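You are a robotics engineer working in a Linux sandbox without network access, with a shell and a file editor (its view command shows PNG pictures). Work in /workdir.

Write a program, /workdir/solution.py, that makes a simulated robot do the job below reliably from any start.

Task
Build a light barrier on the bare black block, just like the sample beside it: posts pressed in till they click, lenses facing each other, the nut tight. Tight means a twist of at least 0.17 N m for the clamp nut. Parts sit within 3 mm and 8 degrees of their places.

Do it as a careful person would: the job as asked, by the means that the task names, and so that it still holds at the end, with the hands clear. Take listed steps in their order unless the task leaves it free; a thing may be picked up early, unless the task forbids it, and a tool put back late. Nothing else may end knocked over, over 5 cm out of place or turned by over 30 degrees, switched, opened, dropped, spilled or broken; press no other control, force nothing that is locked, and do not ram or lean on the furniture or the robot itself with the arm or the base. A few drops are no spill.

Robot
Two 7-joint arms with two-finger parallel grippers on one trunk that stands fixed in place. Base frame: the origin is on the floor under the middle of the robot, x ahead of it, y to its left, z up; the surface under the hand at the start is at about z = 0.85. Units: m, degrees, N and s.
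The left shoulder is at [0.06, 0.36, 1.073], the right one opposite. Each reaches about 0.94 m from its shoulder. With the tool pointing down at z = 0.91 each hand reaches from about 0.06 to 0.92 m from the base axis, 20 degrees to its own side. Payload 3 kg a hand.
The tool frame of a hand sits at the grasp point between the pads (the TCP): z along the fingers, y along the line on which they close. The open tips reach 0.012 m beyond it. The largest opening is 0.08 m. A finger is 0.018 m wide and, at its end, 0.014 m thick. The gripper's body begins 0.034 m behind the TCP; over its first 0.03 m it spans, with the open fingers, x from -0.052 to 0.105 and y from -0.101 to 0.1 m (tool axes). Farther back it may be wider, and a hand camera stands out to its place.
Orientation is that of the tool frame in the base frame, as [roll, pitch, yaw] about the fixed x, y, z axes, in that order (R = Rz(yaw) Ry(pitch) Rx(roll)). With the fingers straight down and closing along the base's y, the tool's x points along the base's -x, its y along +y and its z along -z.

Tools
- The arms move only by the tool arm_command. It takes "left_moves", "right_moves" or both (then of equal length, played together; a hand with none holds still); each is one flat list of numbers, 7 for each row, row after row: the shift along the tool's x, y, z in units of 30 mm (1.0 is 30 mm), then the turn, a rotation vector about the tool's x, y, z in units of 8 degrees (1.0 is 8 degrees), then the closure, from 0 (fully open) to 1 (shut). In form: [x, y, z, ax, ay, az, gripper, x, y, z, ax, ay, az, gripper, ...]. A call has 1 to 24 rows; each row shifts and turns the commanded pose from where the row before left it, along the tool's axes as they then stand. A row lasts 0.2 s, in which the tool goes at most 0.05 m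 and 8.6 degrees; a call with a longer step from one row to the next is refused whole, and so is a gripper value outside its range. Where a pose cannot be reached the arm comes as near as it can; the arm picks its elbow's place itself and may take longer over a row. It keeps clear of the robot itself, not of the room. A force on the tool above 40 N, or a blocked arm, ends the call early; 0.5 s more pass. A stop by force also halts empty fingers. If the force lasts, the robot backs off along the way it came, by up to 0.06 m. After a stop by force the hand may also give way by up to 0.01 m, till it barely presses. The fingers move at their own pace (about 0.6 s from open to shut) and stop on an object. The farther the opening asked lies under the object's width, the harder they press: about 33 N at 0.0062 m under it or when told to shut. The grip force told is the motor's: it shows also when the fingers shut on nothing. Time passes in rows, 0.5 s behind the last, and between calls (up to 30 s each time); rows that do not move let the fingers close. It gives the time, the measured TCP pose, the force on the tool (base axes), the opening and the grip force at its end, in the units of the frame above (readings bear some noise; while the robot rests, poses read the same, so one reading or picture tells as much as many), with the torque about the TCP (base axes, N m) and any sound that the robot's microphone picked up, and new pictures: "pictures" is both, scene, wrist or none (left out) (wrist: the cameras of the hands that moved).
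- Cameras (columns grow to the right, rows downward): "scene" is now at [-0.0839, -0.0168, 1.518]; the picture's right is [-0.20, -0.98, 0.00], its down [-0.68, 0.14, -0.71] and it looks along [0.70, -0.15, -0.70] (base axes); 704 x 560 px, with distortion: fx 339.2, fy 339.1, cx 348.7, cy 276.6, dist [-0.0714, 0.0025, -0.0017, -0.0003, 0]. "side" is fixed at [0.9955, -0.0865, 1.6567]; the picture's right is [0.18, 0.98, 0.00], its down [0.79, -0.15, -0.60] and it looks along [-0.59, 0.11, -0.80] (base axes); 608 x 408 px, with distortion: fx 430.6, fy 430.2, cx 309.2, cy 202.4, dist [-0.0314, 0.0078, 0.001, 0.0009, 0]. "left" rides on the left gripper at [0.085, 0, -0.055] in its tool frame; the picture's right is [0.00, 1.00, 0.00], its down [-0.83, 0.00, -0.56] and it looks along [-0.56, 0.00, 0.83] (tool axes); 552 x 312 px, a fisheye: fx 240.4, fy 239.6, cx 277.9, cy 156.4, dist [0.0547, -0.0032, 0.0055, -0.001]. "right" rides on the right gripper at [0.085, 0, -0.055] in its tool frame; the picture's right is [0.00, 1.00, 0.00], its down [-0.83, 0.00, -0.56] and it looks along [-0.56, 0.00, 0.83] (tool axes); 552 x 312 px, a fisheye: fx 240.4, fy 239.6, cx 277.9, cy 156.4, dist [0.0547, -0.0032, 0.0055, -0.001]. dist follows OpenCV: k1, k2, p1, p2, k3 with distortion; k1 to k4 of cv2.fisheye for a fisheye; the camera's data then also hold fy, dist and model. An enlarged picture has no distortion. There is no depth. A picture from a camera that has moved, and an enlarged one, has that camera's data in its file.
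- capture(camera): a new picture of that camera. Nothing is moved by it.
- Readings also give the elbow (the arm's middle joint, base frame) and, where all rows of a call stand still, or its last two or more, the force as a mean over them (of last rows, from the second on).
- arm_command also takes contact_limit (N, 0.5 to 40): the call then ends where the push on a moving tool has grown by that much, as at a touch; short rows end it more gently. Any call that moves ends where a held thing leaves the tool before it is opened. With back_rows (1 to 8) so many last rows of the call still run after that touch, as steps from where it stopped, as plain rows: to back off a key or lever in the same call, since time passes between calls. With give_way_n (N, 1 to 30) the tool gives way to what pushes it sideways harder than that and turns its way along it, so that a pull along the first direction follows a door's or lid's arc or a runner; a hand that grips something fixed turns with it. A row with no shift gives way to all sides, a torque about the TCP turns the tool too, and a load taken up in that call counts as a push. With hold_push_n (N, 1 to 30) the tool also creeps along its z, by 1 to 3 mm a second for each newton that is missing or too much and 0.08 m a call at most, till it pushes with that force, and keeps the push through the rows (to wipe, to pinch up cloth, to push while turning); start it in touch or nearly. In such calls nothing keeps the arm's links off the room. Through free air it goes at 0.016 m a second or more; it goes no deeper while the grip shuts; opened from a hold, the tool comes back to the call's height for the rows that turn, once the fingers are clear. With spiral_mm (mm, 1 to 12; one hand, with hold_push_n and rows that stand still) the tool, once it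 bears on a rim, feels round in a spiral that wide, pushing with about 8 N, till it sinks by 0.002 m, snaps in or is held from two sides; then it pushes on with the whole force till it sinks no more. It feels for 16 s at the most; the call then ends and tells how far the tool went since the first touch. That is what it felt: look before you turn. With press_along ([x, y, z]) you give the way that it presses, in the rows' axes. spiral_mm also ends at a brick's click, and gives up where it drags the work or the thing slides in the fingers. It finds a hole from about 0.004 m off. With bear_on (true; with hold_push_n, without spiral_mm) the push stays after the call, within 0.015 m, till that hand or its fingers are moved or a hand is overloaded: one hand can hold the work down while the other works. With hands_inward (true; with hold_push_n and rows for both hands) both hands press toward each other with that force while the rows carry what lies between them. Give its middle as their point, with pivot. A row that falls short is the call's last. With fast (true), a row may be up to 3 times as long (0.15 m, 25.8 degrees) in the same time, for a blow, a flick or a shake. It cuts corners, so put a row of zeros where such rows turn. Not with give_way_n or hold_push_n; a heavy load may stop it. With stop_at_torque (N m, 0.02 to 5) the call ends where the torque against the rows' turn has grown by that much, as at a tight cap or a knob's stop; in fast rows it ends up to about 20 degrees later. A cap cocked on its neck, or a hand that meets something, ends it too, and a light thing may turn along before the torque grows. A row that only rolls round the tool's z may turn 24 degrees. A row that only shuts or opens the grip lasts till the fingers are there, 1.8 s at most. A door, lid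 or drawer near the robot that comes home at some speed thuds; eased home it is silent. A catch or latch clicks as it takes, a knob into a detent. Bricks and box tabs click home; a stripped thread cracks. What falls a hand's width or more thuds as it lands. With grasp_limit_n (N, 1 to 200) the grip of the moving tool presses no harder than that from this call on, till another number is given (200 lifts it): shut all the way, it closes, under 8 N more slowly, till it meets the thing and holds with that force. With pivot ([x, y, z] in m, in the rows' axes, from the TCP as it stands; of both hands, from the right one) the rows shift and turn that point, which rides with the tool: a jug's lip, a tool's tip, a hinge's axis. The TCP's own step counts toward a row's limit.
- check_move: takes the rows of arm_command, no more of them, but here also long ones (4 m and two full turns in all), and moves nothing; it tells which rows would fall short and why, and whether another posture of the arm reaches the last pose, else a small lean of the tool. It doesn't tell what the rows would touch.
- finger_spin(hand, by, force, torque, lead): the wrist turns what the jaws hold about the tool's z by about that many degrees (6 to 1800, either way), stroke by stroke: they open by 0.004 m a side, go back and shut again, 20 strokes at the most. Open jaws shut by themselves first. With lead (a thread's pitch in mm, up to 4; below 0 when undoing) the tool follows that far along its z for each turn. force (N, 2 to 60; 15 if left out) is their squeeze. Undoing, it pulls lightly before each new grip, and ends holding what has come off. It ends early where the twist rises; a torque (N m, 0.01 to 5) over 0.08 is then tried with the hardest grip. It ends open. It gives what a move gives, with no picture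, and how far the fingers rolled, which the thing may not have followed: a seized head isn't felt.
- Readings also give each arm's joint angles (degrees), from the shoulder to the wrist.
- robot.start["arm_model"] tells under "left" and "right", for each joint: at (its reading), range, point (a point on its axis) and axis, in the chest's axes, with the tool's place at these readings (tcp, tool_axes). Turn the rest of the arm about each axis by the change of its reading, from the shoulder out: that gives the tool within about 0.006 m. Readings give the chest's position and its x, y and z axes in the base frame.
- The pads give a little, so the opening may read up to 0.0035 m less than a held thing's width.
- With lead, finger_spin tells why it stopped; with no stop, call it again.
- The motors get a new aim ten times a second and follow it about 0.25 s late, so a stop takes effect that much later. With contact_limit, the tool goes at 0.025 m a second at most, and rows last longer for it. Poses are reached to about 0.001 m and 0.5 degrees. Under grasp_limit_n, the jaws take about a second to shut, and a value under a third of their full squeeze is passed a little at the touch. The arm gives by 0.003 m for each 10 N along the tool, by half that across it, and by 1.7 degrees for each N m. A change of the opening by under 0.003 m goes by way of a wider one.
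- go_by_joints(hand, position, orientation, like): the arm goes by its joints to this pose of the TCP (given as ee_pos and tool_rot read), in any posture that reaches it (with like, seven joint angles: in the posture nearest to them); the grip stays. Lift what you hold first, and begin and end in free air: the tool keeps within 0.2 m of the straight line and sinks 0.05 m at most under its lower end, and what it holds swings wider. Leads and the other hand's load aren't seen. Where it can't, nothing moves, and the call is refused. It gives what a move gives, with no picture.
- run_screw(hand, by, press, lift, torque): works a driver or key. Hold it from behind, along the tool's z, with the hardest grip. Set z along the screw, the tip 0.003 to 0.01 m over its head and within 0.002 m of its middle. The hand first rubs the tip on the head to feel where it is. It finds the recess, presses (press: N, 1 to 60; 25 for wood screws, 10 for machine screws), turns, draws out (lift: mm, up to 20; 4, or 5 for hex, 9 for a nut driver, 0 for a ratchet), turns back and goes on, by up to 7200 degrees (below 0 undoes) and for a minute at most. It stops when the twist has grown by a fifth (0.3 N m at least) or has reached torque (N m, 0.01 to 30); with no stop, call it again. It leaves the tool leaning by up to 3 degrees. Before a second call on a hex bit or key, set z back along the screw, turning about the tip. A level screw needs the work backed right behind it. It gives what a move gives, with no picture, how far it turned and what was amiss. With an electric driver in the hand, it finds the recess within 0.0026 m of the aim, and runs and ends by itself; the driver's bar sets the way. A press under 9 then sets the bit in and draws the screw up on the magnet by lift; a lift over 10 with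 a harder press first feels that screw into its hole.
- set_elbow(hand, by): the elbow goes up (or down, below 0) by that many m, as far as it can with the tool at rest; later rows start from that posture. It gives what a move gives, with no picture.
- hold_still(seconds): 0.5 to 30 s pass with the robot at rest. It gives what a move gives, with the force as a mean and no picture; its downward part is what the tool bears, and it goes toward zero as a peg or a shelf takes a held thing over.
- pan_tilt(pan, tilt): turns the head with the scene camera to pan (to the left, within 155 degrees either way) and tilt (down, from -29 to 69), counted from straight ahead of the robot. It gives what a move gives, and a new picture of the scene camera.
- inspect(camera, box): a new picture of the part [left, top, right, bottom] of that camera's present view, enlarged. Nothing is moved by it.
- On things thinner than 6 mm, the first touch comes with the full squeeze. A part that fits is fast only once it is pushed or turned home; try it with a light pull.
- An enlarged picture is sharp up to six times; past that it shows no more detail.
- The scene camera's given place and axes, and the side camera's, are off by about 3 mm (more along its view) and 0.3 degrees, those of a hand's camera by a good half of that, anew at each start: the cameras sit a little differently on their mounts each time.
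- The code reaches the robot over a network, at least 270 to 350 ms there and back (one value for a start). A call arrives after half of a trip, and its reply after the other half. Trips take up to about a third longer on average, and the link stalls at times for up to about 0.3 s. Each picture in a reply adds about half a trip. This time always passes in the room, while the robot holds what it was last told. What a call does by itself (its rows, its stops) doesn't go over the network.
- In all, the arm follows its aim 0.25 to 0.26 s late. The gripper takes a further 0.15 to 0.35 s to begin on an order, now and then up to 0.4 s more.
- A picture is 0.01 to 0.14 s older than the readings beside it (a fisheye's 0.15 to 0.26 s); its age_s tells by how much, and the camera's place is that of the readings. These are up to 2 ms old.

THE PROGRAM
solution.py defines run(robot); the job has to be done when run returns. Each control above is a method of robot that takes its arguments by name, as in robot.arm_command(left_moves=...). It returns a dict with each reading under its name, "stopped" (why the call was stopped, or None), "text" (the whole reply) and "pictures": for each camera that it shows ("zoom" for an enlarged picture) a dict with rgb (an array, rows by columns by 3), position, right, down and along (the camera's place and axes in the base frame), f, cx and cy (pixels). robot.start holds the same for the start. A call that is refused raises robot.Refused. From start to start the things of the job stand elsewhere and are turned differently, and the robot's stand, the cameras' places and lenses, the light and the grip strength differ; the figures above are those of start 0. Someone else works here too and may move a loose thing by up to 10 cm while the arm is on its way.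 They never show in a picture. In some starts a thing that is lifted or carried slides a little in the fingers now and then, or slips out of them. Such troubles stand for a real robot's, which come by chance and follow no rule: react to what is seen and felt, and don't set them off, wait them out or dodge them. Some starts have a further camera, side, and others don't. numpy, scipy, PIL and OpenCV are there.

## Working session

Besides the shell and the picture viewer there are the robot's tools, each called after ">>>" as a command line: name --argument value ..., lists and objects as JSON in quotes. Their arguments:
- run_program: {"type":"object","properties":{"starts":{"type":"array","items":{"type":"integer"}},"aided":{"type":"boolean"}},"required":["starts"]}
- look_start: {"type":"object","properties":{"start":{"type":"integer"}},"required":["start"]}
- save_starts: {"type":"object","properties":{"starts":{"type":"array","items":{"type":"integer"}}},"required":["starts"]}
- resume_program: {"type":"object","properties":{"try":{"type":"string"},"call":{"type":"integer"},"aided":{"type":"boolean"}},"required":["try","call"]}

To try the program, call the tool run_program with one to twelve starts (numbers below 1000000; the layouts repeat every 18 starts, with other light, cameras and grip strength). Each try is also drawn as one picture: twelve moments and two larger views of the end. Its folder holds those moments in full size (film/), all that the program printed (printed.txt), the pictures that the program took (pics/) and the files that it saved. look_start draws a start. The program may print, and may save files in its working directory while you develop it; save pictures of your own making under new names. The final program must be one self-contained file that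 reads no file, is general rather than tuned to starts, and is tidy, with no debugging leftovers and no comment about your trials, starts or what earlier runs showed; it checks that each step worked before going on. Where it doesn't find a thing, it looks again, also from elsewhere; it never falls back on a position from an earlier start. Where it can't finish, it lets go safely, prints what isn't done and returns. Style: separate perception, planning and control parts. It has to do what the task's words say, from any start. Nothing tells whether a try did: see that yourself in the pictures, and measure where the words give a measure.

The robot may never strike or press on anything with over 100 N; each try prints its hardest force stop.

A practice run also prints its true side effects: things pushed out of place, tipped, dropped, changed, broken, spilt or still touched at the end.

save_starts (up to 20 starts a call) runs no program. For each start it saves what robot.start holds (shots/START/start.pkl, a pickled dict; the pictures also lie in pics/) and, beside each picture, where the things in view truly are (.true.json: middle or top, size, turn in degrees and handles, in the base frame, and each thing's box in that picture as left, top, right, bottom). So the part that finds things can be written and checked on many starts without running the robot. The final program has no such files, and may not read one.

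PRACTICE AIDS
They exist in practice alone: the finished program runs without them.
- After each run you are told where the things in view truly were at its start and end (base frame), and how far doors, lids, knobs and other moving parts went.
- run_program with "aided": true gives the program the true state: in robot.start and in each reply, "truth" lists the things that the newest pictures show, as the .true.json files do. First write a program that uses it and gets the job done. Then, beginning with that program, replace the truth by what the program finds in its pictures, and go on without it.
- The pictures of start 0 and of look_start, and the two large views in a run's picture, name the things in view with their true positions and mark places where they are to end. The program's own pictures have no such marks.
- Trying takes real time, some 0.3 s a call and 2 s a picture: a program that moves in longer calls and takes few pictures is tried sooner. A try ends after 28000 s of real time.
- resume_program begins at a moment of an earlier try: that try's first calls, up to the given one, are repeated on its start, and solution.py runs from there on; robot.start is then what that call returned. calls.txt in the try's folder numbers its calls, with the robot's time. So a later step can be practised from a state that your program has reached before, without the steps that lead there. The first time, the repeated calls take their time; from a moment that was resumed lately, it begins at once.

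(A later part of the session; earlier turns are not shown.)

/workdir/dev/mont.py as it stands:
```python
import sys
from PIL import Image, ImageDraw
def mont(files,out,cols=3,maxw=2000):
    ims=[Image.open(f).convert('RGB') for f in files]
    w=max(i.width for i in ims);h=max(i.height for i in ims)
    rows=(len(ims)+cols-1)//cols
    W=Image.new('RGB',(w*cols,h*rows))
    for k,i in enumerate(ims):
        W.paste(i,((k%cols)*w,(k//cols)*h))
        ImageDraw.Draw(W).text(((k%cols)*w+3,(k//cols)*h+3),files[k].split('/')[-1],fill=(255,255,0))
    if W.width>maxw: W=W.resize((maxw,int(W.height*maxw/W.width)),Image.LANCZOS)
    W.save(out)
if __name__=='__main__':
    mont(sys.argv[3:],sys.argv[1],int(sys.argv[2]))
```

>>> run_program --starts '[1,2,3,4,5,6]' --aided true

```text
start 1: the program ran to its end; ended at 57 s after 39 calls; force stops 0; side effects: none; picture: runs/013_start1/film.png
truly, at the start (base frame, m): barrier block middle [0.512, 0.095, 0.884], turned -46.0 degrees; sender head middle [0.372, 0.059, 0.86], turned -31.0 degrees; receiver head middle [0.617, 0.017, 0.86], turned 53.0 degrees; fibre amplifier middle [0.391, 0.144, 0.859], turned -169.0 degrees; clamp strap middle [0.683, -0.108, 0.854], turned 94.0 degrees; acrylic post middle [0.694, 0.039, 0.888], turned -28.0 degrees; acrylic post middle [0.737, 0.016, 0.888], turned -28.0 degrees; clamp nut middle [0.572, -0.034, 0.857], turned -136.0 degrees; controller power switch middle [0.699, 0.417, 0.973], turned to 18.0 degrees (shut -18.0, open 18.0); zero button middle [0.767, 0.343, 0.959], slid to -0.0 (shut 0.0, open 0.003); bulb test button middle [0.813, 0.297, 0.959], slid to -0.0 (shut 0.0, open 0.003); seat cable plug middle [0.701, 0.302, 0.878], turned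 -45.0 degrees; gate cable plug middle [0.653, 0.349, 0.878], turned -45.0 degrees; holder cable plug middle [0.748, 0.254, 0.878], turned -45.0 degrees; sample barrier middle [0.457, 0.263, 0.9], turned -22.0 degrees; post holder middle [0.715, 0.028, 0.86], turned -28.0 degrees
truly, at the end (base frame, m): barrier block middle [0.512, 0.095, 0.884], turned -46.0 degrees; sender head middle [0.372, 0.059, 0.86], turned -31.0 degrees; receiver head middle [0.617, 0.017, 0.86], turned 53.0 degrees; fibre amplifier middle [0.391, 0.144, 0.859], turned -169.0 degrees; clamp strap middle [0.683, -0.108, 0.854], turned 94.0 degrees; acrylic post middle [0.694, 0.039, 0.888], turned -28.0 degrees; acrylic post middle [0.737, 0.016, 0.888], turned -28.0 degrees; clamp nut middle [0.572, -0.034, 0.857], turned -136.0 degrees; post holder middle [0.715, 0.028, 0.86], turned -28.0 degrees; gate sensor cable middle [0.852, 0.021, 0.857]; holder sensor cable middle [0.838, 0.061, 0.861]; seat sensor cable middle [0.897, -0.005, 0.855]; optical fibre middle [1.025, -0.022, 0.956]; holder cable plug middle [0.748, 0.254, 0.878], turned -45.0 degrees; torch barrel middle [1.073, -0.029, 1.012], turned -36.0 degrees; seat cable plug middle [0.701, 0.302, 0.878], turned -45.0 degrees
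truly, parts that move: controller power switch turns from -18 (shut) to 18 (open) degrees: 18 at the start, 18 to 18 on the way, 18 at the end; zero button slides from 0 (shut) to 3 (open) mm: -0 at the start, -0 to -0 on the way, -0 at the end; bulb test button slides from 0 (shut) to 3 (open) mm: -0 at the start, -0 to -0 on the way, -0 at the end
sample barrier 11.2 None [ 14. -19.   0. 151.   0.  48. -39.]
barrier block 16.4 None [  30.    0.    0.  130.    0.   50. -130.]
barrier block 21.0 None [ 29.   2.   1. 130.   0.  48. -40.]
barrier block 25.6 None [ 30.   2.   1. 131.  -0.  48.  50.]
post holder 29.1 None [28. 39. -2. 75.  2. 66. 39.]
post holder 33.5 None [ 19.  40.  11.  75.  -8.  66. -36.]
sender head 37.5 None [ 18. -13.  26. 148.   8.  44. -92.]
receiver head 42.9 None [ 19.  25.  14. 100.  -7.  56.  34.]
clamp nut 47.1 None [ 14.  25.  27. 102. -13.  56. -30.]
fibre amplifier 50.7 None [ 10. -21.  24. 155.  11.  45. -11.]
clamp strap 56.4 None [ 23.  49.  24.  62. -18.  73. -12.]

start 2: the program ran to its end; ended at 56 s after 39 calls; force stops 0; side effects: none; picture: runs/013_start2/film.png
truly, at the start (base frame, m): barrier block middle [0.496, 0.136, 0.884], turned -50.0 degrees; sender head middle [0.403, -0.027, 0.86], turned -175.0 degrees; receiver head middle [0.441, 0.078, 0.86], turned -106.0 degrees; fibre amplifier middle [0.302, 0.062, 0.859], turned 132.0 degrees; clamp strap middle [0.471, -0.04, 0.854], turned -140.0 degrees; acrylic post middle [0.618, 0.068, 0.888], turned -50.0 degrees; acrylic post middle [0.648, 0.031, 0.888], turned -50.0 degrees; clamp nut middle [0.541, 0.028, 0.857], turned -124.0 degrees; controller power switch middle [0.629, 0.417, 0.973], turned to 18.0 degrees (shut -18.0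, open 18.0); zero button middle [0.697, 0.343, 0.959], slid to -0.0 (shut 0.0, open 0.003); gate cable plug middle [0.582, 0.349, 0.878], turned -45.0 degrees; seat cable plug middle [0.63, 0.301, 0.878], turned -45.0 degrees; bulb test button middle [0.742, 0.297, 0.959], slid to -0.0 (shut 0.0, open 0.003); sample barrier middle [0.363, 0.234, 0.9], turned -21.0 degrees; holder cable plug middle [0.678, 0.253, 0.878], turned -45.0 degrees; post holder middle [0.633, 0.05, 0.86], turned -50.0 degrees
truly, at the end (base frame, m): barrier block middle [0.496, 0.136, 0.884], turned -50.0 degrees; sender head middle [0.403, -0.027, 0.86], turned -175.0 degrees; receiver head middle [0.441, 0.078, 0.86], turned -106.0 degrees; fibre amplifier middle [0.302, 0.062, 0.859], turned 132.0 degrees; clamp strap middle [0.471, -0.04, 0.854], turned -140.0 degrees; acrylic post middle [0.618, 0.068, 0.888], turned -50.0 degrees; acrylic post middle [0.648, 0.031, 0.888], turned -50.0 degrees; clamp nut middle [0.541, 0.028, 0.857], turned -124.0 degrees; post holder middle [0.633, 0.05, 0.86], turned -50.0 degrees; sample barrier middle [0.363, 0.234, 0.9], turned -21.0 degrees; holder sensor cable middle [0.767, 0.06, 0.861]; gate sensor cable middle [0.782, 0.021, 0.857]; holder cable plug middle [0.678, 0.253, 0.878], turned -45.0 degrees; seat sensor cable middle [0.826, -0.005, 0.855]; seat cable plug middle [0.63, 0.301, 0.878], turned -45.0 degrees; gate cable plug middle [0.582, 0.349, 0.878], turned -45.0 degrees
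truly, parts that move: controller power switch turns from -18 (shut) to 18 (open) degrees: 18 at the start, 18 to 18 on the way, 18 at the end; zero button slides from 0 (shut) to 3 (open) mm: -0 at the start, -0 to -0 on the way, -0 at the end; bulb test button slides from 0 (shut) to 3 (open) mm: -0 at the start, -0 to -0 on the way, -0 at the end
sample barrier 13.5 None [ 17. -35.   6. 163.   4.  52. -43.]
barrier block 18.2 None [  31.   -5.   -4.  135.   -0.   50. -129.]
barrier block 22.9 None [ 27.  -2.  -1. 136.   0.  46. -40.]
barrier block 27.5 None [ 25.  -3.   3. 136.  -0.  46.  51.]
post holder 30.8 None [ 25.  23.   4. 101.  -2.  56.  41.]
post holder 35.1 None [ 14.  25.  15. 101.  -8.  56. -36.]
sender head 38.7 None [ 21.   2.  28. 132.  -1.  46. -45.]
receiver head 42.1 None [ 16.  -5.  20. 141.   3.  44. -97.]
clamp nut 47.3 None [ 20.  13.  16. 117.  -5.  50.  19.]
fibre amplifier 51.6 None [ 32. -22.  20. 157.  11.  45. -54.]
clamp strap 55.0 None [ 25.  13.  21. 119.  -6.  50. -17.]

start 3: the program ran to its end; ended at 53 s after 39 calls; force stops 0; side effects: none; picture: runs/013_start3/film.png
truly, at the start (base frame, m): barrier block middle [0.565, 0.08, 0.884], turned 149.0 degrees; sender head middle [0.731, -0.115, 0.86], turned -90.0 degrees; receiver head middle [0.667, -0.194, 0.86], turned 42.0 degrees; fibre amplifier middle [0.562, -0.153, 0.859], turned 110.0 degrees; clamp strap middle [0.395, 0.031, 0.854], turned 17.0 degrees; acrylic post middle [0.601, -0.043, 0.888], turned -46.0 degrees; acrylic post middle [0.634, -0.077, 0.888], turned -46.0 degrees; clamp nut middle [0.514, -0.014, 0.857], turned -82.0 degrees; controller power switch middle [0.699, 0.346, 0.973], turned to 18.0 degrees (shut -18.0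, open 18.0); zero button middle [0.767, 0.273, 0.959], slid to -0.0 (shut 0.0, open 0.003); gate cable plug middle [0.653, 0.279, 0.878], turned -45.0 degrees; bulb test button middle [0.813, 0.227, 0.959], slid to -0.0 (shut 0.0, open 0.003); seat cable plug middle [0.701, 0.231, 0.878], turned -45.0 degrees; holder cable plug middle [0.748, 0.183, 0.878], turned -45.0 degrees; sample barrier middle [0.461, 0.205, 0.9], turned -53.0 degrees; post holder middle [0.617, -0.06, 0.86], turned -46.0 degrees
truly, at the end (base frame, m): barrier block middle [0.565, 0.08, 0.884], turned 149.0 degrees; sender head middle [0.731, -0.115, 0.86], turned -90.0 degrees; receiver head middle [0.667, -0.194, 0.86], turned 42.0 degrees; fibre amplifier middle [0.562, -0.153, 0.859], turned 110.0 degrees; clamp strap middle [0.395, 0.031, 0.854], turned 17.0 degrees; acrylic post middle [0.601, -0.043, 0.888], turned -46.0 degrees; acrylic post middle [0.634, -0.077, 0.888], turned -46.0 degrees; clamp nut middle [0.514, -0.014, 0.857], turned -82.0 degrees; sample barrier middle [0.461, 0.205, 0.9], turned -53.0 degrees; post holder middle [0.617, -0.06, 0.86], turned -46.0 degrees; gate cable plug middle [0.653, 0.279, 0.878], turned -45.0 degrees; seat cable plug middle [0.701, 0.231, 0.878], turned -45.0 degrees; holder cable plug middle [0.748, 0.183, 0.878], turned -45.0 degrees; controller power switch middle [0.699, 0.346, 0.973], turned to 18.0 degrees (shut -18.0, open 18.0); zero button middle [0.767, 0.273, 0.959], slid to -0.0 (shut 0.0, open 0.003)
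truly, parts that move: controller power switch turns from -18 (shut) to 18 (open) degrees: 18 at the start, 18 to 18 on the way, 18 at the end; zero button slides from 0 (shut) to 3 (open) mm: -0 at the start, -0 to -0 on the way, -0 at the end; bulb test button slides from 0 (shut) to 3 (open) mm: -0 at the start, -0 to -0 on the way, -0 at the end
sample barrier 11.1 None [ 17. -15.   3. 146.   1.  49. -41.]
barrier block 15.9 None [  23.   10.    6.  117.   -2.   54. -129.]
barrier block 20.5 None [ 28.  11.   0. 119.   0.  50. -41.]
barrier block 25.2 None [ 35.  11.  -6. 118.   2.  51.  48.]
post holder 28.4 None [40. 31. -4. 88.  3. 61. 38.]
post holder 32.8 None [ 29.  32.   9.  89.  -6.  60. -37.]
sender head 36.8 None [35. 46.  0. 65.  0. 70. 14.]
receiver head 39.8 None [43. 46. -0. 65. -0. 69. 29.]
clamp nut 45.2 None [ 22.  14.  18. 117.  -6.  50. -96.]
fibre amplifier 48.9 None [ 36.  36.  12.  82.  -8.  63. -42.]
clamp strap 52.8 None [ 36.  -5.   8. 141.   1.  44.  10.]

start 4: the program ran to its end; ended at 47 s after 39 calls; force stops 0; side effects: none; picture: runs/013_start4/film.png
truly, at the start (base frame, m): barrier block middle [0.629, 0.042, 0.884], turned -43.0 degrees; sender head middle [0.669, -0.109, 0.86], turned 103.0 degrees; receiver head middle [0.633, -0.071, 0.86], turned -102.0 degrees; fibre amplifier middle [0.554, -0.023, 0.859], turned -58.0 degrees; clamp strap middle [0.777, -0.146, 0.854], turned 134.0 degrees; acrylic post middle [0.761, -0.062, 0.888], turned -45.0 degrees; acrylic post middle [0.795, -0.096, 0.888], turned -45.0 degrees; clamp nut middle [0.492, -0.037, 0.857], turned -17.0 degrees; controller power switch middle [0.77, 0.346, 0.973], turned to 18.0 degrees (shut -18.0, open 18.0);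 zero button middle [0.838, 0.273, 0.959], slid to -0.0 (shut 0.0, open 0.003); gate cable plug middle [0.724, 0.279, 0.878], turned -45.0 degrees; bulb test button middle [0.884, 0.227, 0.959], slid to -0.0 (shut 0.0, open 0.003); seat cable plug middle [0.771, 0.231, 0.878], turned -45.0 degrees; holder cable plug middle [0.819, 0.183, 0.878], turned -45.0 degrees; sample barrier middle [0.477, 0.125, 0.9], turned -38.0 degrees
truly, at the end (base frame, m): barrier block middle [0.629, 0.042, 0.884], turned -43.0 degrees; sender head middle [0.669, -0.109, 0.86], turned 103.0 degrees; receiver head middle [0.633, -0.071, 0.86], turned -102.0 degrees; fibre amplifier middle [0.554, -0.023, 0.859], turned -58.0 degrees; clamp strap middle [0.777, -0.146, 0.854], turned 134.0 degrees; acrylic post middle [0.761, -0.062, 0.888], turned -45.0 degrees; acrylic post middle [0.795, -0.096, 0.888], turned -45.0 degrees; clamp nut middle [0.492, -0.037, 0.857], turned -17.0 degrees; post holder middle [0.778, -0.079, 0.86], turned -45.0 degrees; holder sensor cable middle [0.909, -0.01, 0.861]; gate sensor cable middle [0.923, -0.05, 0.857]; sample barrier middle [0.477, 0.125, 0.9], turned -38.0 degrees; holder cable plug middle [0.819, 0.183, 0.878], turned -45.0 degrees; seat sensor cable middle [0.968, -0.076, 0.855]; seat cable plug middle [0.771, 0.231, 0.878], turned -45.0 degrees; bulb test button middle [0.884, 0.227, 0.959], slid to -0.0 (shut 0.0, open 0.003)
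truly, parts that move: controller power switch turns from -18 (shut) to 18 (open) degrees: 18 at the start, 18 to 18 on the way, 18 at the end; zero button slides from 0 (shut) to 3 (open) mm: -0 at the start, -0 to -0 on the way, -0 at the end; bulb test button slides from 0 (shut) to 3 (open) mm: -0 at the start, -0 to -0 on the way, -0 at the end
sample barrier 10.2 None [ 19.  -6.  11. 137.   1.  49. -41.]
barrier block 14.7 None [  16.   22.   16.   99.   -7.   59. -125.]
barrier block 19.2 None [ 26.  24.   4.  99.  -2.  57. -39.]
barrier block 23.6 None [ 39.  24. -11.  99.   5.  57.  47.]
post holder 27.6 None [31. 46.  0. 63.  0. 71. -7.]
post holder 30.1 None [32. 46. -1. 64.  1. 70. -2.]
sender head 32.8 None [38. 46. -1. 65.  1. 69. 12.]
receiver head 37.2 None [ 27.  37.  13.  81.  -9.  63. -64.]
clamp nut 40.5 None [ 31.  13.  12. 118.  -3.  50. -26.]
fibre amplifier 43.1 None [ 29.  20.  10. 107.  -4.  53. -27.]
clamp strap 46.8 None [36. 45. -1. 66.  1. 69. 20.]

start 5: the program ran to its end; ended at 54 s after 39 calls; force stops 0; side effects: none; picture: runs/013_start5/film.png
truly, at the start (base frame, m): barrier block middle [0.535, 0.15, 0.884], turned -52.0 degrees; sender head middle [0.407, 0.031, 0.86], turned -29.0 degrees; receiver head middle [0.437, 0.074, 0.86], turned -18.0 degrees; fibre amplifier middle [0.324, 0.134, 0.859], turned -58.0 degrees; clamp strap middle [0.294, 0.185, 0.854], turned 36.0 degrees; acrylic post middle [0.652, 0.049, 0.888], turned -21.0 degrees; acrylic post middle [0.696, 0.032, 0.888], turned -21.0 degrees; clamp nut middle [0.489, -0.018, 0.857], turned -177.0 degrees; controller power switch middle [0.664, 0.452, 0.973], turned to 18.0 degrees (shut -18.0, open 18.0); zero button middle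 [0.732, 0.378, 0.959], slid to -0.0 (shut 0.0, open 0.003); gate cable plug middle [0.618, 0.384, 0.878], turned -45.0 degrees; post holder middle [0.674, 0.041, 0.86], turned -21.0 degrees; bulb test button middle [0.778, 0.332, 0.959], slid to -0.0 (shut 0.0, open 0.003); seat cable plug middle [0.665, 0.337, 0.878], turned -45.0 degrees; holder cable plug middle [0.713, 0.289, 0.878], turned -45.0 degrees; sample barrier middle [0.394, 0.26, 0.9], turned -37.0 degrees
truly, at the end (base frame, m): barrier block middle [0.535, 0.15, 0.884], turned -52.0 degrees; sender head middle [0.407, 0.031, 0.86], turned -29.0 degrees; receiver head middle [0.437, 0.074, 0.86], turned -18.0 degrees; fibre amplifier middle [0.324, 0.134, 0.859], turned -58.0 degrees; clamp strap middle [0.294, 0.185, 0.854], turned 36.0 degrees; acrylic post middle [0.652, 0.049, 0.888], turned -21.0 degrees; acrylic post middle [0.696, 0.032, 0.888], turned -21.0 degrees; clamp nut middle [0.489, -0.018, 0.857], turned -177.0 degrees; sample barrier middle [0.394, 0.26, 0.9], turned -37.0 degrees; gate cable plug middle [0.618, 0.384, 0.878], turned -45.0 degrees; seat cable plug middle [0.665, 0.337, 0.878], turned -45.0 degrees; post holder middle [0.674, 0.041, 0.86], turned -21.0 degrees; holder cable plug middle [0.713, 0.289, 0.878], turned -45.0 degrees
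truly, parts that move: controller power switch turns from -18 (shut) to 18 (open) degrees: 18 at the start, 18 to 18 on the way, 18 at the end; zero button slides from 0 (shut) to 3 (open) mm: -0 at the start, -0 to -0 on the way, -0 at the end; bulb test button slides from 0 (shut) to 3 (open) mm: -0 at the start, -0 to -0 on the way, -0 at the end
sample barrier 13.8 None [ 13. -30.   4. 160.   3.  50. -42.]
barrier block 18.7 None [  26.    1.   -2.  129.   -0.   50. -129.]
barrier block 23.4 None [ 26.   2.  -2. 131.   0.  48. -40.]
barrier block 28.2 None [ 26.   2.  -2. 131.  -0.  47.  50.]
post holder 31.6 None [27. 29.  1. 91. -0. 60. 41.]
post holder 36.2 None [ 16.  30.  13.  92.  -8.  59. -36.]
sender head 40.0 None [ 23.  -5.  20. 140.   2.  44.  -8.]
receiver head 43.0 None [ 20.  -5.  17. 141.   2.  44. -15.]
clamp nut 46.1 None [ 23.  12.  18. 119.  -5.  49.  11.]
fibre amplifier 49.9 None [ 30. -27.  12. 161.   8.  45. -44.]
clamp strap 52.9 None [ 28. -40.  10. 170.   8.  49. -42.]

start 6: the program ran to its end; ended at 47 s after 39 calls; force stops 0; side effects: none; picture: runs/013_start6/film.png
truly, at the start (base frame, m): barrier block middle [0.677, 0.075, 0.884], turned -54.0 degrees; sender head middle [0.701, -0.082, 0.86], turned -69.0 degrees; receiver head middle [0.851, -0.073, 0.86], turned 9.0 degrees; fibre amplifier middle [0.485, -0.001, 0.859], turned 111.0 degrees; clamp strap middle [0.659, -0.143, 0.854], turned 164.0 degrees; acrylic post middle [0.735, -0.038, 0.888], turned -48.0 degrees; acrylic post middle [0.767, -0.074, 0.888], turned -48.0 degrees; clamp nut middle [0.629, -0.03, 0.857], turned 173.0 degrees; controller power switch middle [0.805, 0.382, 0.973], turned to 18.0 degrees (shut -18.0,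 open 18.0); sample barrier middle [0.551, 0.049, 0.9], turned -45.0 degrees; zero button middle [0.873, 0.308, 0.959], slid to -0.0 (shut 0.0, open 0.003); gate cable plug middle [0.759, 0.314, 0.878], turned -45.0 degrees; seat cable plug middle [0.807, 0.266, 0.878], turned -45.0 degrees; bulb test button middle [0.919, 0.262, 0.959], slid to -0.0 (shut 0.0, open 0.003); holder cable plug middle [0.854, 0.218, 0.878], turned -45.0 degrees; post holder middle [0.751, -0.056, 0.86], turned -48.0 degrees
truly, at the end (base frame, m): barrier block middle [0.677, 0.075, 0.884], turned -54.0 degrees; sender head middle [0.701, -0.082, 0.86], turned -69.0 degrees; receiver head middle [0.851, -0.073, 0.86], turned 9.0 degrees; fibre amplifier middle [0.485, -0.001, 0.859], turned 111.0 degrees; clamp strap middle [0.659, -0.143, 0.854], turned 164.0 degrees; acrylic post middle [0.735, -0.038, 0.888], turned -48.0 degrees; acrylic post middle [0.767, -0.074, 0.888], turned -48.0 degrees; clamp nut middle [0.629, -0.03, 0.857], turned 173.0 degrees; post holder middle [0.751, -0.056, 0.86], turned -48.0 degrees; sample barrier middle [0.551, 0.049, 0.9], turned -45.0 degrees; gate sensor cable middle [0.958, -0.014, 0.857]; holder sensor cable middle [0.944, 0.025, 0.861]; seat sensor cable middle [1.003, -0.04, 0.855]; holder cable plug middle [0.854, 0.218, 0.878], turned -45.0 degrees; seat cable plug middle [0.807, 0.266, 0.878], turned -45.0 degrees
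truly, parts that move: controller power switch turns from -18 (shut) to 18 (open) degrees: 18 at the start, 18 to 18 on the way, 18 at the end; zero button slides from 0 (shut) to 3 (open) mm: -0 at the start, -0 to -0 on the way, -0 at the end; bulb test button slides from 0 (shut) to 3 (open) mm: -0 at the start, -0 to -0 on the way, -0 at the end
sample barrier 11.3 None [ 20.  11.  13. 115.  -3.  54. -37.]
barrier block 15.7 None [   8.   28.   20.   91.  -10.   62. -124.]
barrier block 20.2 None [ 19.  29.   7.  92.  -4.  59. -38.]
barrier block 24.7 None [30. 29. -7. 92.  4. 60. 48.]
post holder 27.8 None [32. 46. -2. 64.  2. 71. 27.]
post holder 30.3 None [32. 46. -2. 64.  2. 70. 26.]
sender head 33.1 None [33. 46.  2. 65. -2. 70.  8.]
receiver head 35.9 None [27. 46.  3. 65. -2. 70. -7.]
clamp nut 38.9 None [ 28.  30.   8.  91.  -4.  59. -17.]
fibre amplifier 42.5 None [ 22.  10.  18. 122.  -4.  48. -64.]
clamp strap 46.6 None [36. 46.  6. 64. -5. 71.  5.]
```

```bash
cd /workdir; ls -la --time-style=full-iso runs | tail -8
```

```text
drwxr-xr-x  4 agent agent 4096 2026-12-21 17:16:20.342619514 +0000 011_start0
drwxr-xr-x  4 agent agent 4096 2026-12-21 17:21:18.698633792 +0000 012_start0
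drwxr-xr-x  4 agent agent 4096 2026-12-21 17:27:26.626651399 +0000 013_start1
drwxr-xr-x  4 agent agent 4096 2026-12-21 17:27:19.686651067 +0000 013_start2
drwxr-xr-x  4 agent agent 4096 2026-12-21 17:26:56.550649960 +0000 013_start3
drwxr-xr-x  4 agent agent 4096 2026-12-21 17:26:46.094649459 +0000 013_start4
drwxr-xr-x  4 agent agent 4096 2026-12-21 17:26:52.458649764 +0000 013_start5
drwxr-xr-x  4 agent agent 4096 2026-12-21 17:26:51.470649716 +0000 013_start6
```

```bash
cd /workdir
python3 dev/mont.py pics/a.png 5 $(ls runs/013_start6/pics/*zoom.png) $(ls runs/013_start6/pics/*left.png | tail -1); python3 dev/mont.py pics/b.png 3 $(for s in 1 2 3 4 5 6; do ls runs/013_start$s/pics/*zoom.png | head -1; done)
```

```text
(no output)
```

View /workdir/pics/a.png

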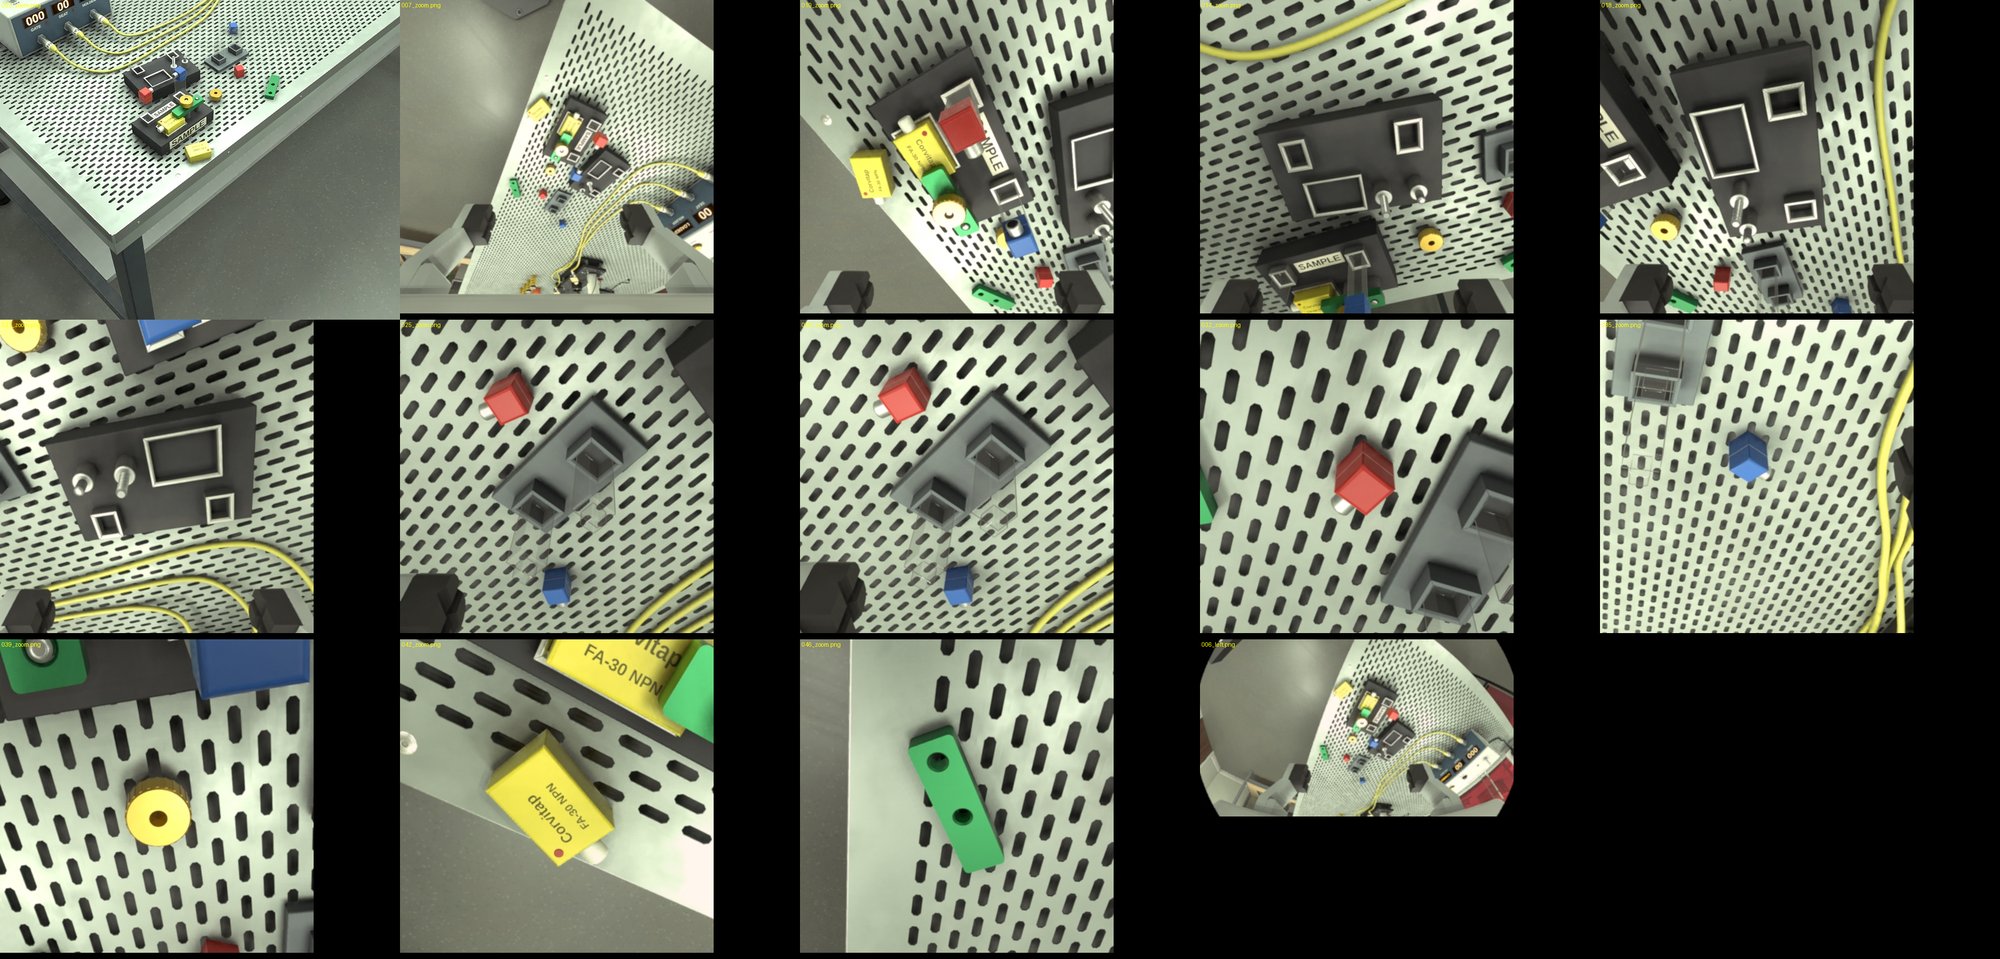

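View /workdir/pics/b.png

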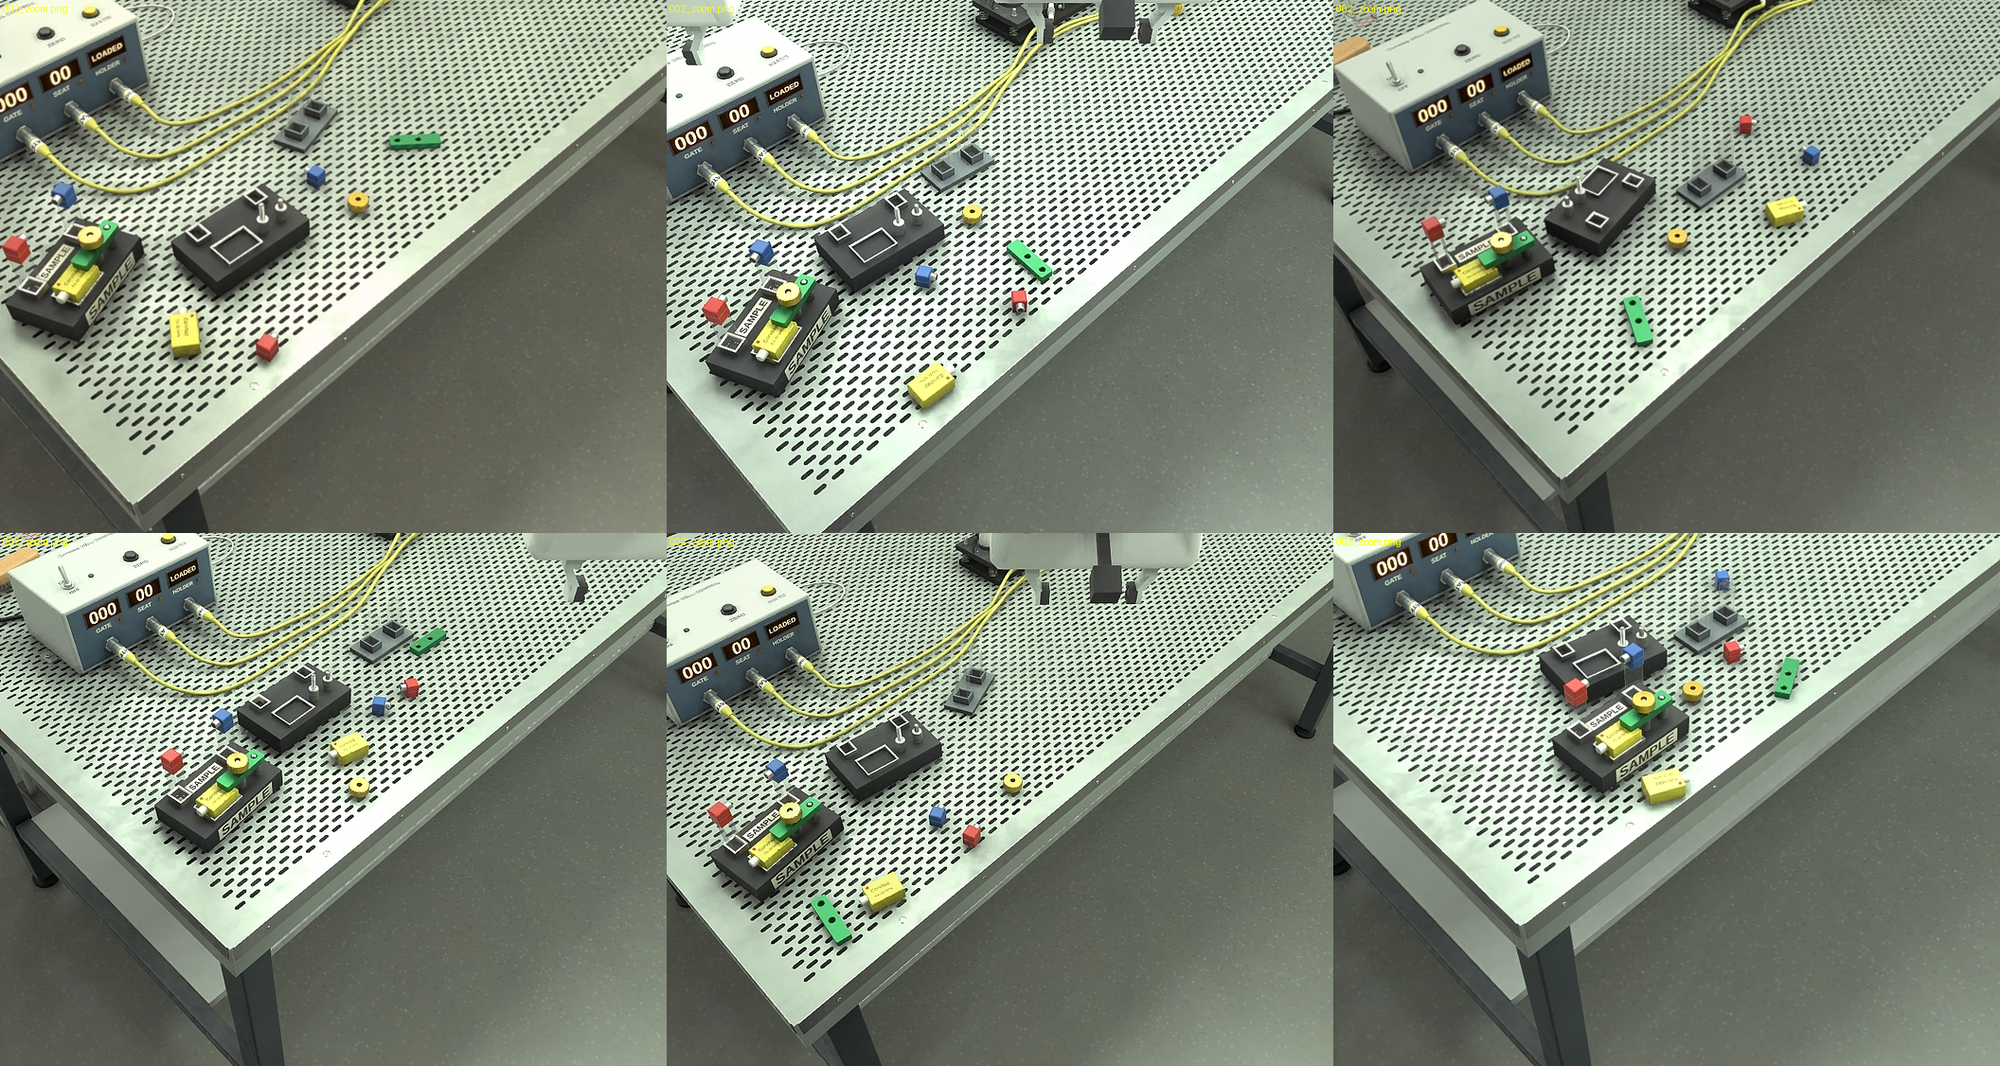

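```bash
cd /workdir && cat > dev/data.py <<'E'
import pickle, cv2, numpy as np, glob
def load(path):
    L = pickle.load(open(path, 'rb'))
    for v in L:
        if 'png' in v: v['rgb'] = cv2.imdecode(v.pop('png'), 1)
    return L
def truth0(s):
    import json
    T = {}
    for c in ('side', 'left', 'right', 'scene'):
        try:
            for t in json.load(open(f'/workdir/shots/{s%18}/pics/000_{c}.true.json'))['things']: T[t['name']] = t
        except FileNotFoundError: pass
    return T
E
python3 - <<'E'
import sys; sys.path.insert(0,'dev')
from data import *
from scipy.spatial.transform import Rotation as Rot
M = np.array([[0,1,0],[-.8267,0,-.5626],[-.5626,0,.8267]]).T
np.set_printoptions(precision=2,suppress=True,linewidth=200)
for s in (1,2,3,4,5,6):
    L=load(f'runs/013_start{s}/log.pkl')
    off=[];rot=[];wb=[]
    for v in L:
        a=v['rgb'].reshape(-1,3).astype(float); l=a.mean(1); lo,hi=np.percentile(l,[70,90]); m=np.median(a[(l>=lo)&(l<=hi)],0)
        wb.append(f"{m[0]/m[1]:.2f}/{m[2]/m[1]:.2f}/{m[1]:.0f}")
        if 'p' in v:
            off.append((v['position']-v['p']-v['R']@[.085,0,-.055])*1e3)
            A=np.stack([v['right'],v['down'],v['along']],1)
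            rot.append(Rot.from_matrix(A@(v['R']@M).T).as_rotvec(degrees=True))
    print(s,np.mean(off,0),np.std(off,0),np.mean(rot,0),np.std(rot,0)); print('  ',' '.join(wb))
print({k:(v if k not in('rgb','truth') else 0) for k,v in L[4].items()})
for s in range(18):
    T=truth0(s); b=np.array(T['barrier block']['centre'][:2]); p=np.array(T['seat cable plug']['centre'][:2]); n=np.array([1,1])/2**.5
    d={k:round((p-np.array(t['centre'][:2]))@n+.027,3) for k,t in T.items() if k.split()[-1] in('block','holder','head','nut','strap','amplifier')}
    print(s,d['barrier block'],d.get('post holder'),min((v,k) for k,v in d.items() if 'block' not in k and 'holder' not in k),end=' | ')
E
```

```text
1 [-1.17  0.64 -0.3 ] [0.21 0.29 0.17] [ 0.   -0.07 -0.05] [0.03 0.09 0.04]
   0.96/0.88/176 0.95/0.88/219 0.95/0.89/204 0.93/0.87/187 0.92/0.88/184 0.92/0.89/192 0.92/0.89/199 0.93/0.88/203 0.93/0.88/195 0.92/0.88/193 0.92/0.88/205 0.93/0.89/195 0.93/0.88/208 0.92/0.88/208 0.92/0.89/205
2 [ 1.46 -1.22 -0.52] [0.11 0.15 0.14] [0.03 0.03 0.02] [0.03 0.04 0.03]
   0.93/0.90/189 0.92/0.92/252 0.89/0.93/215 0.87/0.92/195 0.87/0.92/206 0.86/0.92/207 0.87/0.93/217 0.87/0.91/192 0.87/0.92/208 0.86/0.92/213 0.86/0.93/199 0.87/0.94/248 0.86/0.93/189 0.86/0.93/223 0.86/0.93/206
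3 [ 0.53  1.91 -0.52] [0.2  0.16 0.2 ] [-0.04 -0.03  0.04] [0.11 0.06 0.03]
   0.94/0.90/175 0.92/0.90/203 0.95/0.90/251 0.94/0.89/205 0.93/0.89/211 0.93/0.88/190 0.93/0.88/198 0.93/0.88/209 0.93/0.89/197 0.93/0.89/233 0.93/0.90/198 0.93/0.89/218 0.93/0.89/244 0.93/0.89/220 0.93/0.90/220
4 [-1.3   1.13 -0.41] [0.15 0.2  0.15] [-0.01  0.01  0.04] [0.04 0.03 0.03]
   0.93/0.90/184 0.91/0.89/228 0.91/0.90/215 0.90/0.90/220 0.90/0.90/212 0.89/0.89/207 0.89/0.89/199 0.90/0.88/196 0.89/0.90/207 0.89/0.90/201 0.90/0.91/213 0.89/0.91/213 0.89/0.89/215 0.89/0.88/216 0.89/0.91/214
5 [ 0.38 -1.16 -0.44] [0.17 0.51 0.15] [ 0.01 -0.05 -0.06] [0.03 0.03 0.14]
   0.93/0.89/179 0.92/0.89/224 0.94/0.89/225 0.93/0.89/198 0.93/0.88/201 0.93/0.87/190 0.93/0.88/214 0.92/0.87/184 0.93/0.88/222 0.93/0.88/179 0.92/0.89/194 0.92/0.89/194 0.92/0.88/198 0.93/0.88/202 0.92/0.88/207
6 [-0.43  1.74 -0.54] [0.16 0.16 0.12] [-0.02  0.07 -0.02] [0.06 0.04 0.02]
   0.92/0.89/186 0.91/0.90/231 0.95/0.86/199 0.95/0.86/219 0.94/0.82/212 0.94/0.85/194 0.95/0.86/204 0.95/0.86/209 0.94/0.86/200 0.94/0.87/217 0.94/0.87/210 0.94/0.86/234 0.94/0.86/226 1.04/0.43/223 0.94/0.87/203
{'position': array([0.53, 0.13, 1.06]), 'right': array([0.95, 0.3 , 0.  ]), 'down': array([ 0.25, -0.79,  0.56]), 'along': array([ 0.17, -0.53, -0.83]), 'f': 425.0, 'cx': 286.2, 'cy': 356.3, 'age_s': 0.215, 'tag': 'sample barrier', 'p': array([0.56, 0.04, 1.  ]), 'R': array([[-0.3 ,  0.95,  0.  ],
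       [ 0.95,  0.3 ,  0.  ],
       [ 0.  ,  0.  , -1.  ]]), 'truth': 0, 'rgb': 0}
0 0.307 0.265 (np.float64(0.242), 'receiver head') | 1 0.307 0.211 (np.float64(0.288), 'receiver head') | 2 0.238 0.202 (np.float64(0.283), 'clamp nut') | 3 0.23 0.292 (np.float64(0.25), 'sender head') | 4 0.261 None (np.float64(0.289), 'clamp strap') | 5 0.251 0.23 (np.float64(0.374), 'receiver head') | 6 0.254 0.294 (np.float64(0.236), 'receiver head') | 7 0.217 0.351 (np.float64(0.215), 'sender head') | 8 0.237 0.259 (np.float64(0.289), 'clamp strap') | 9 0.272 0.281 (np.float64(0.349), 'fibre amplifier') | 10 0.243 0.219 (np.float64(0.239), 'sender head') | 11 0.227 0.292 (np.float64(0.243), 'sender head') | 12 0.246 0.294 (np.float64(0.302), 'receiver head') | 13 0.233 0.353 (np.float64(0.27), 'clamp nut') | 14 0.229 0.212 (np.float64(0.306), 'clamp nut') | 15 0.224 0.33 (np.float64(0.245), 'receiver head') | 16 0.308 0.238 (np.float64(0.345), 'clamp nut') | 17 0.258 0.295 (np.float64(0.252), 'clamp nut') | 
```

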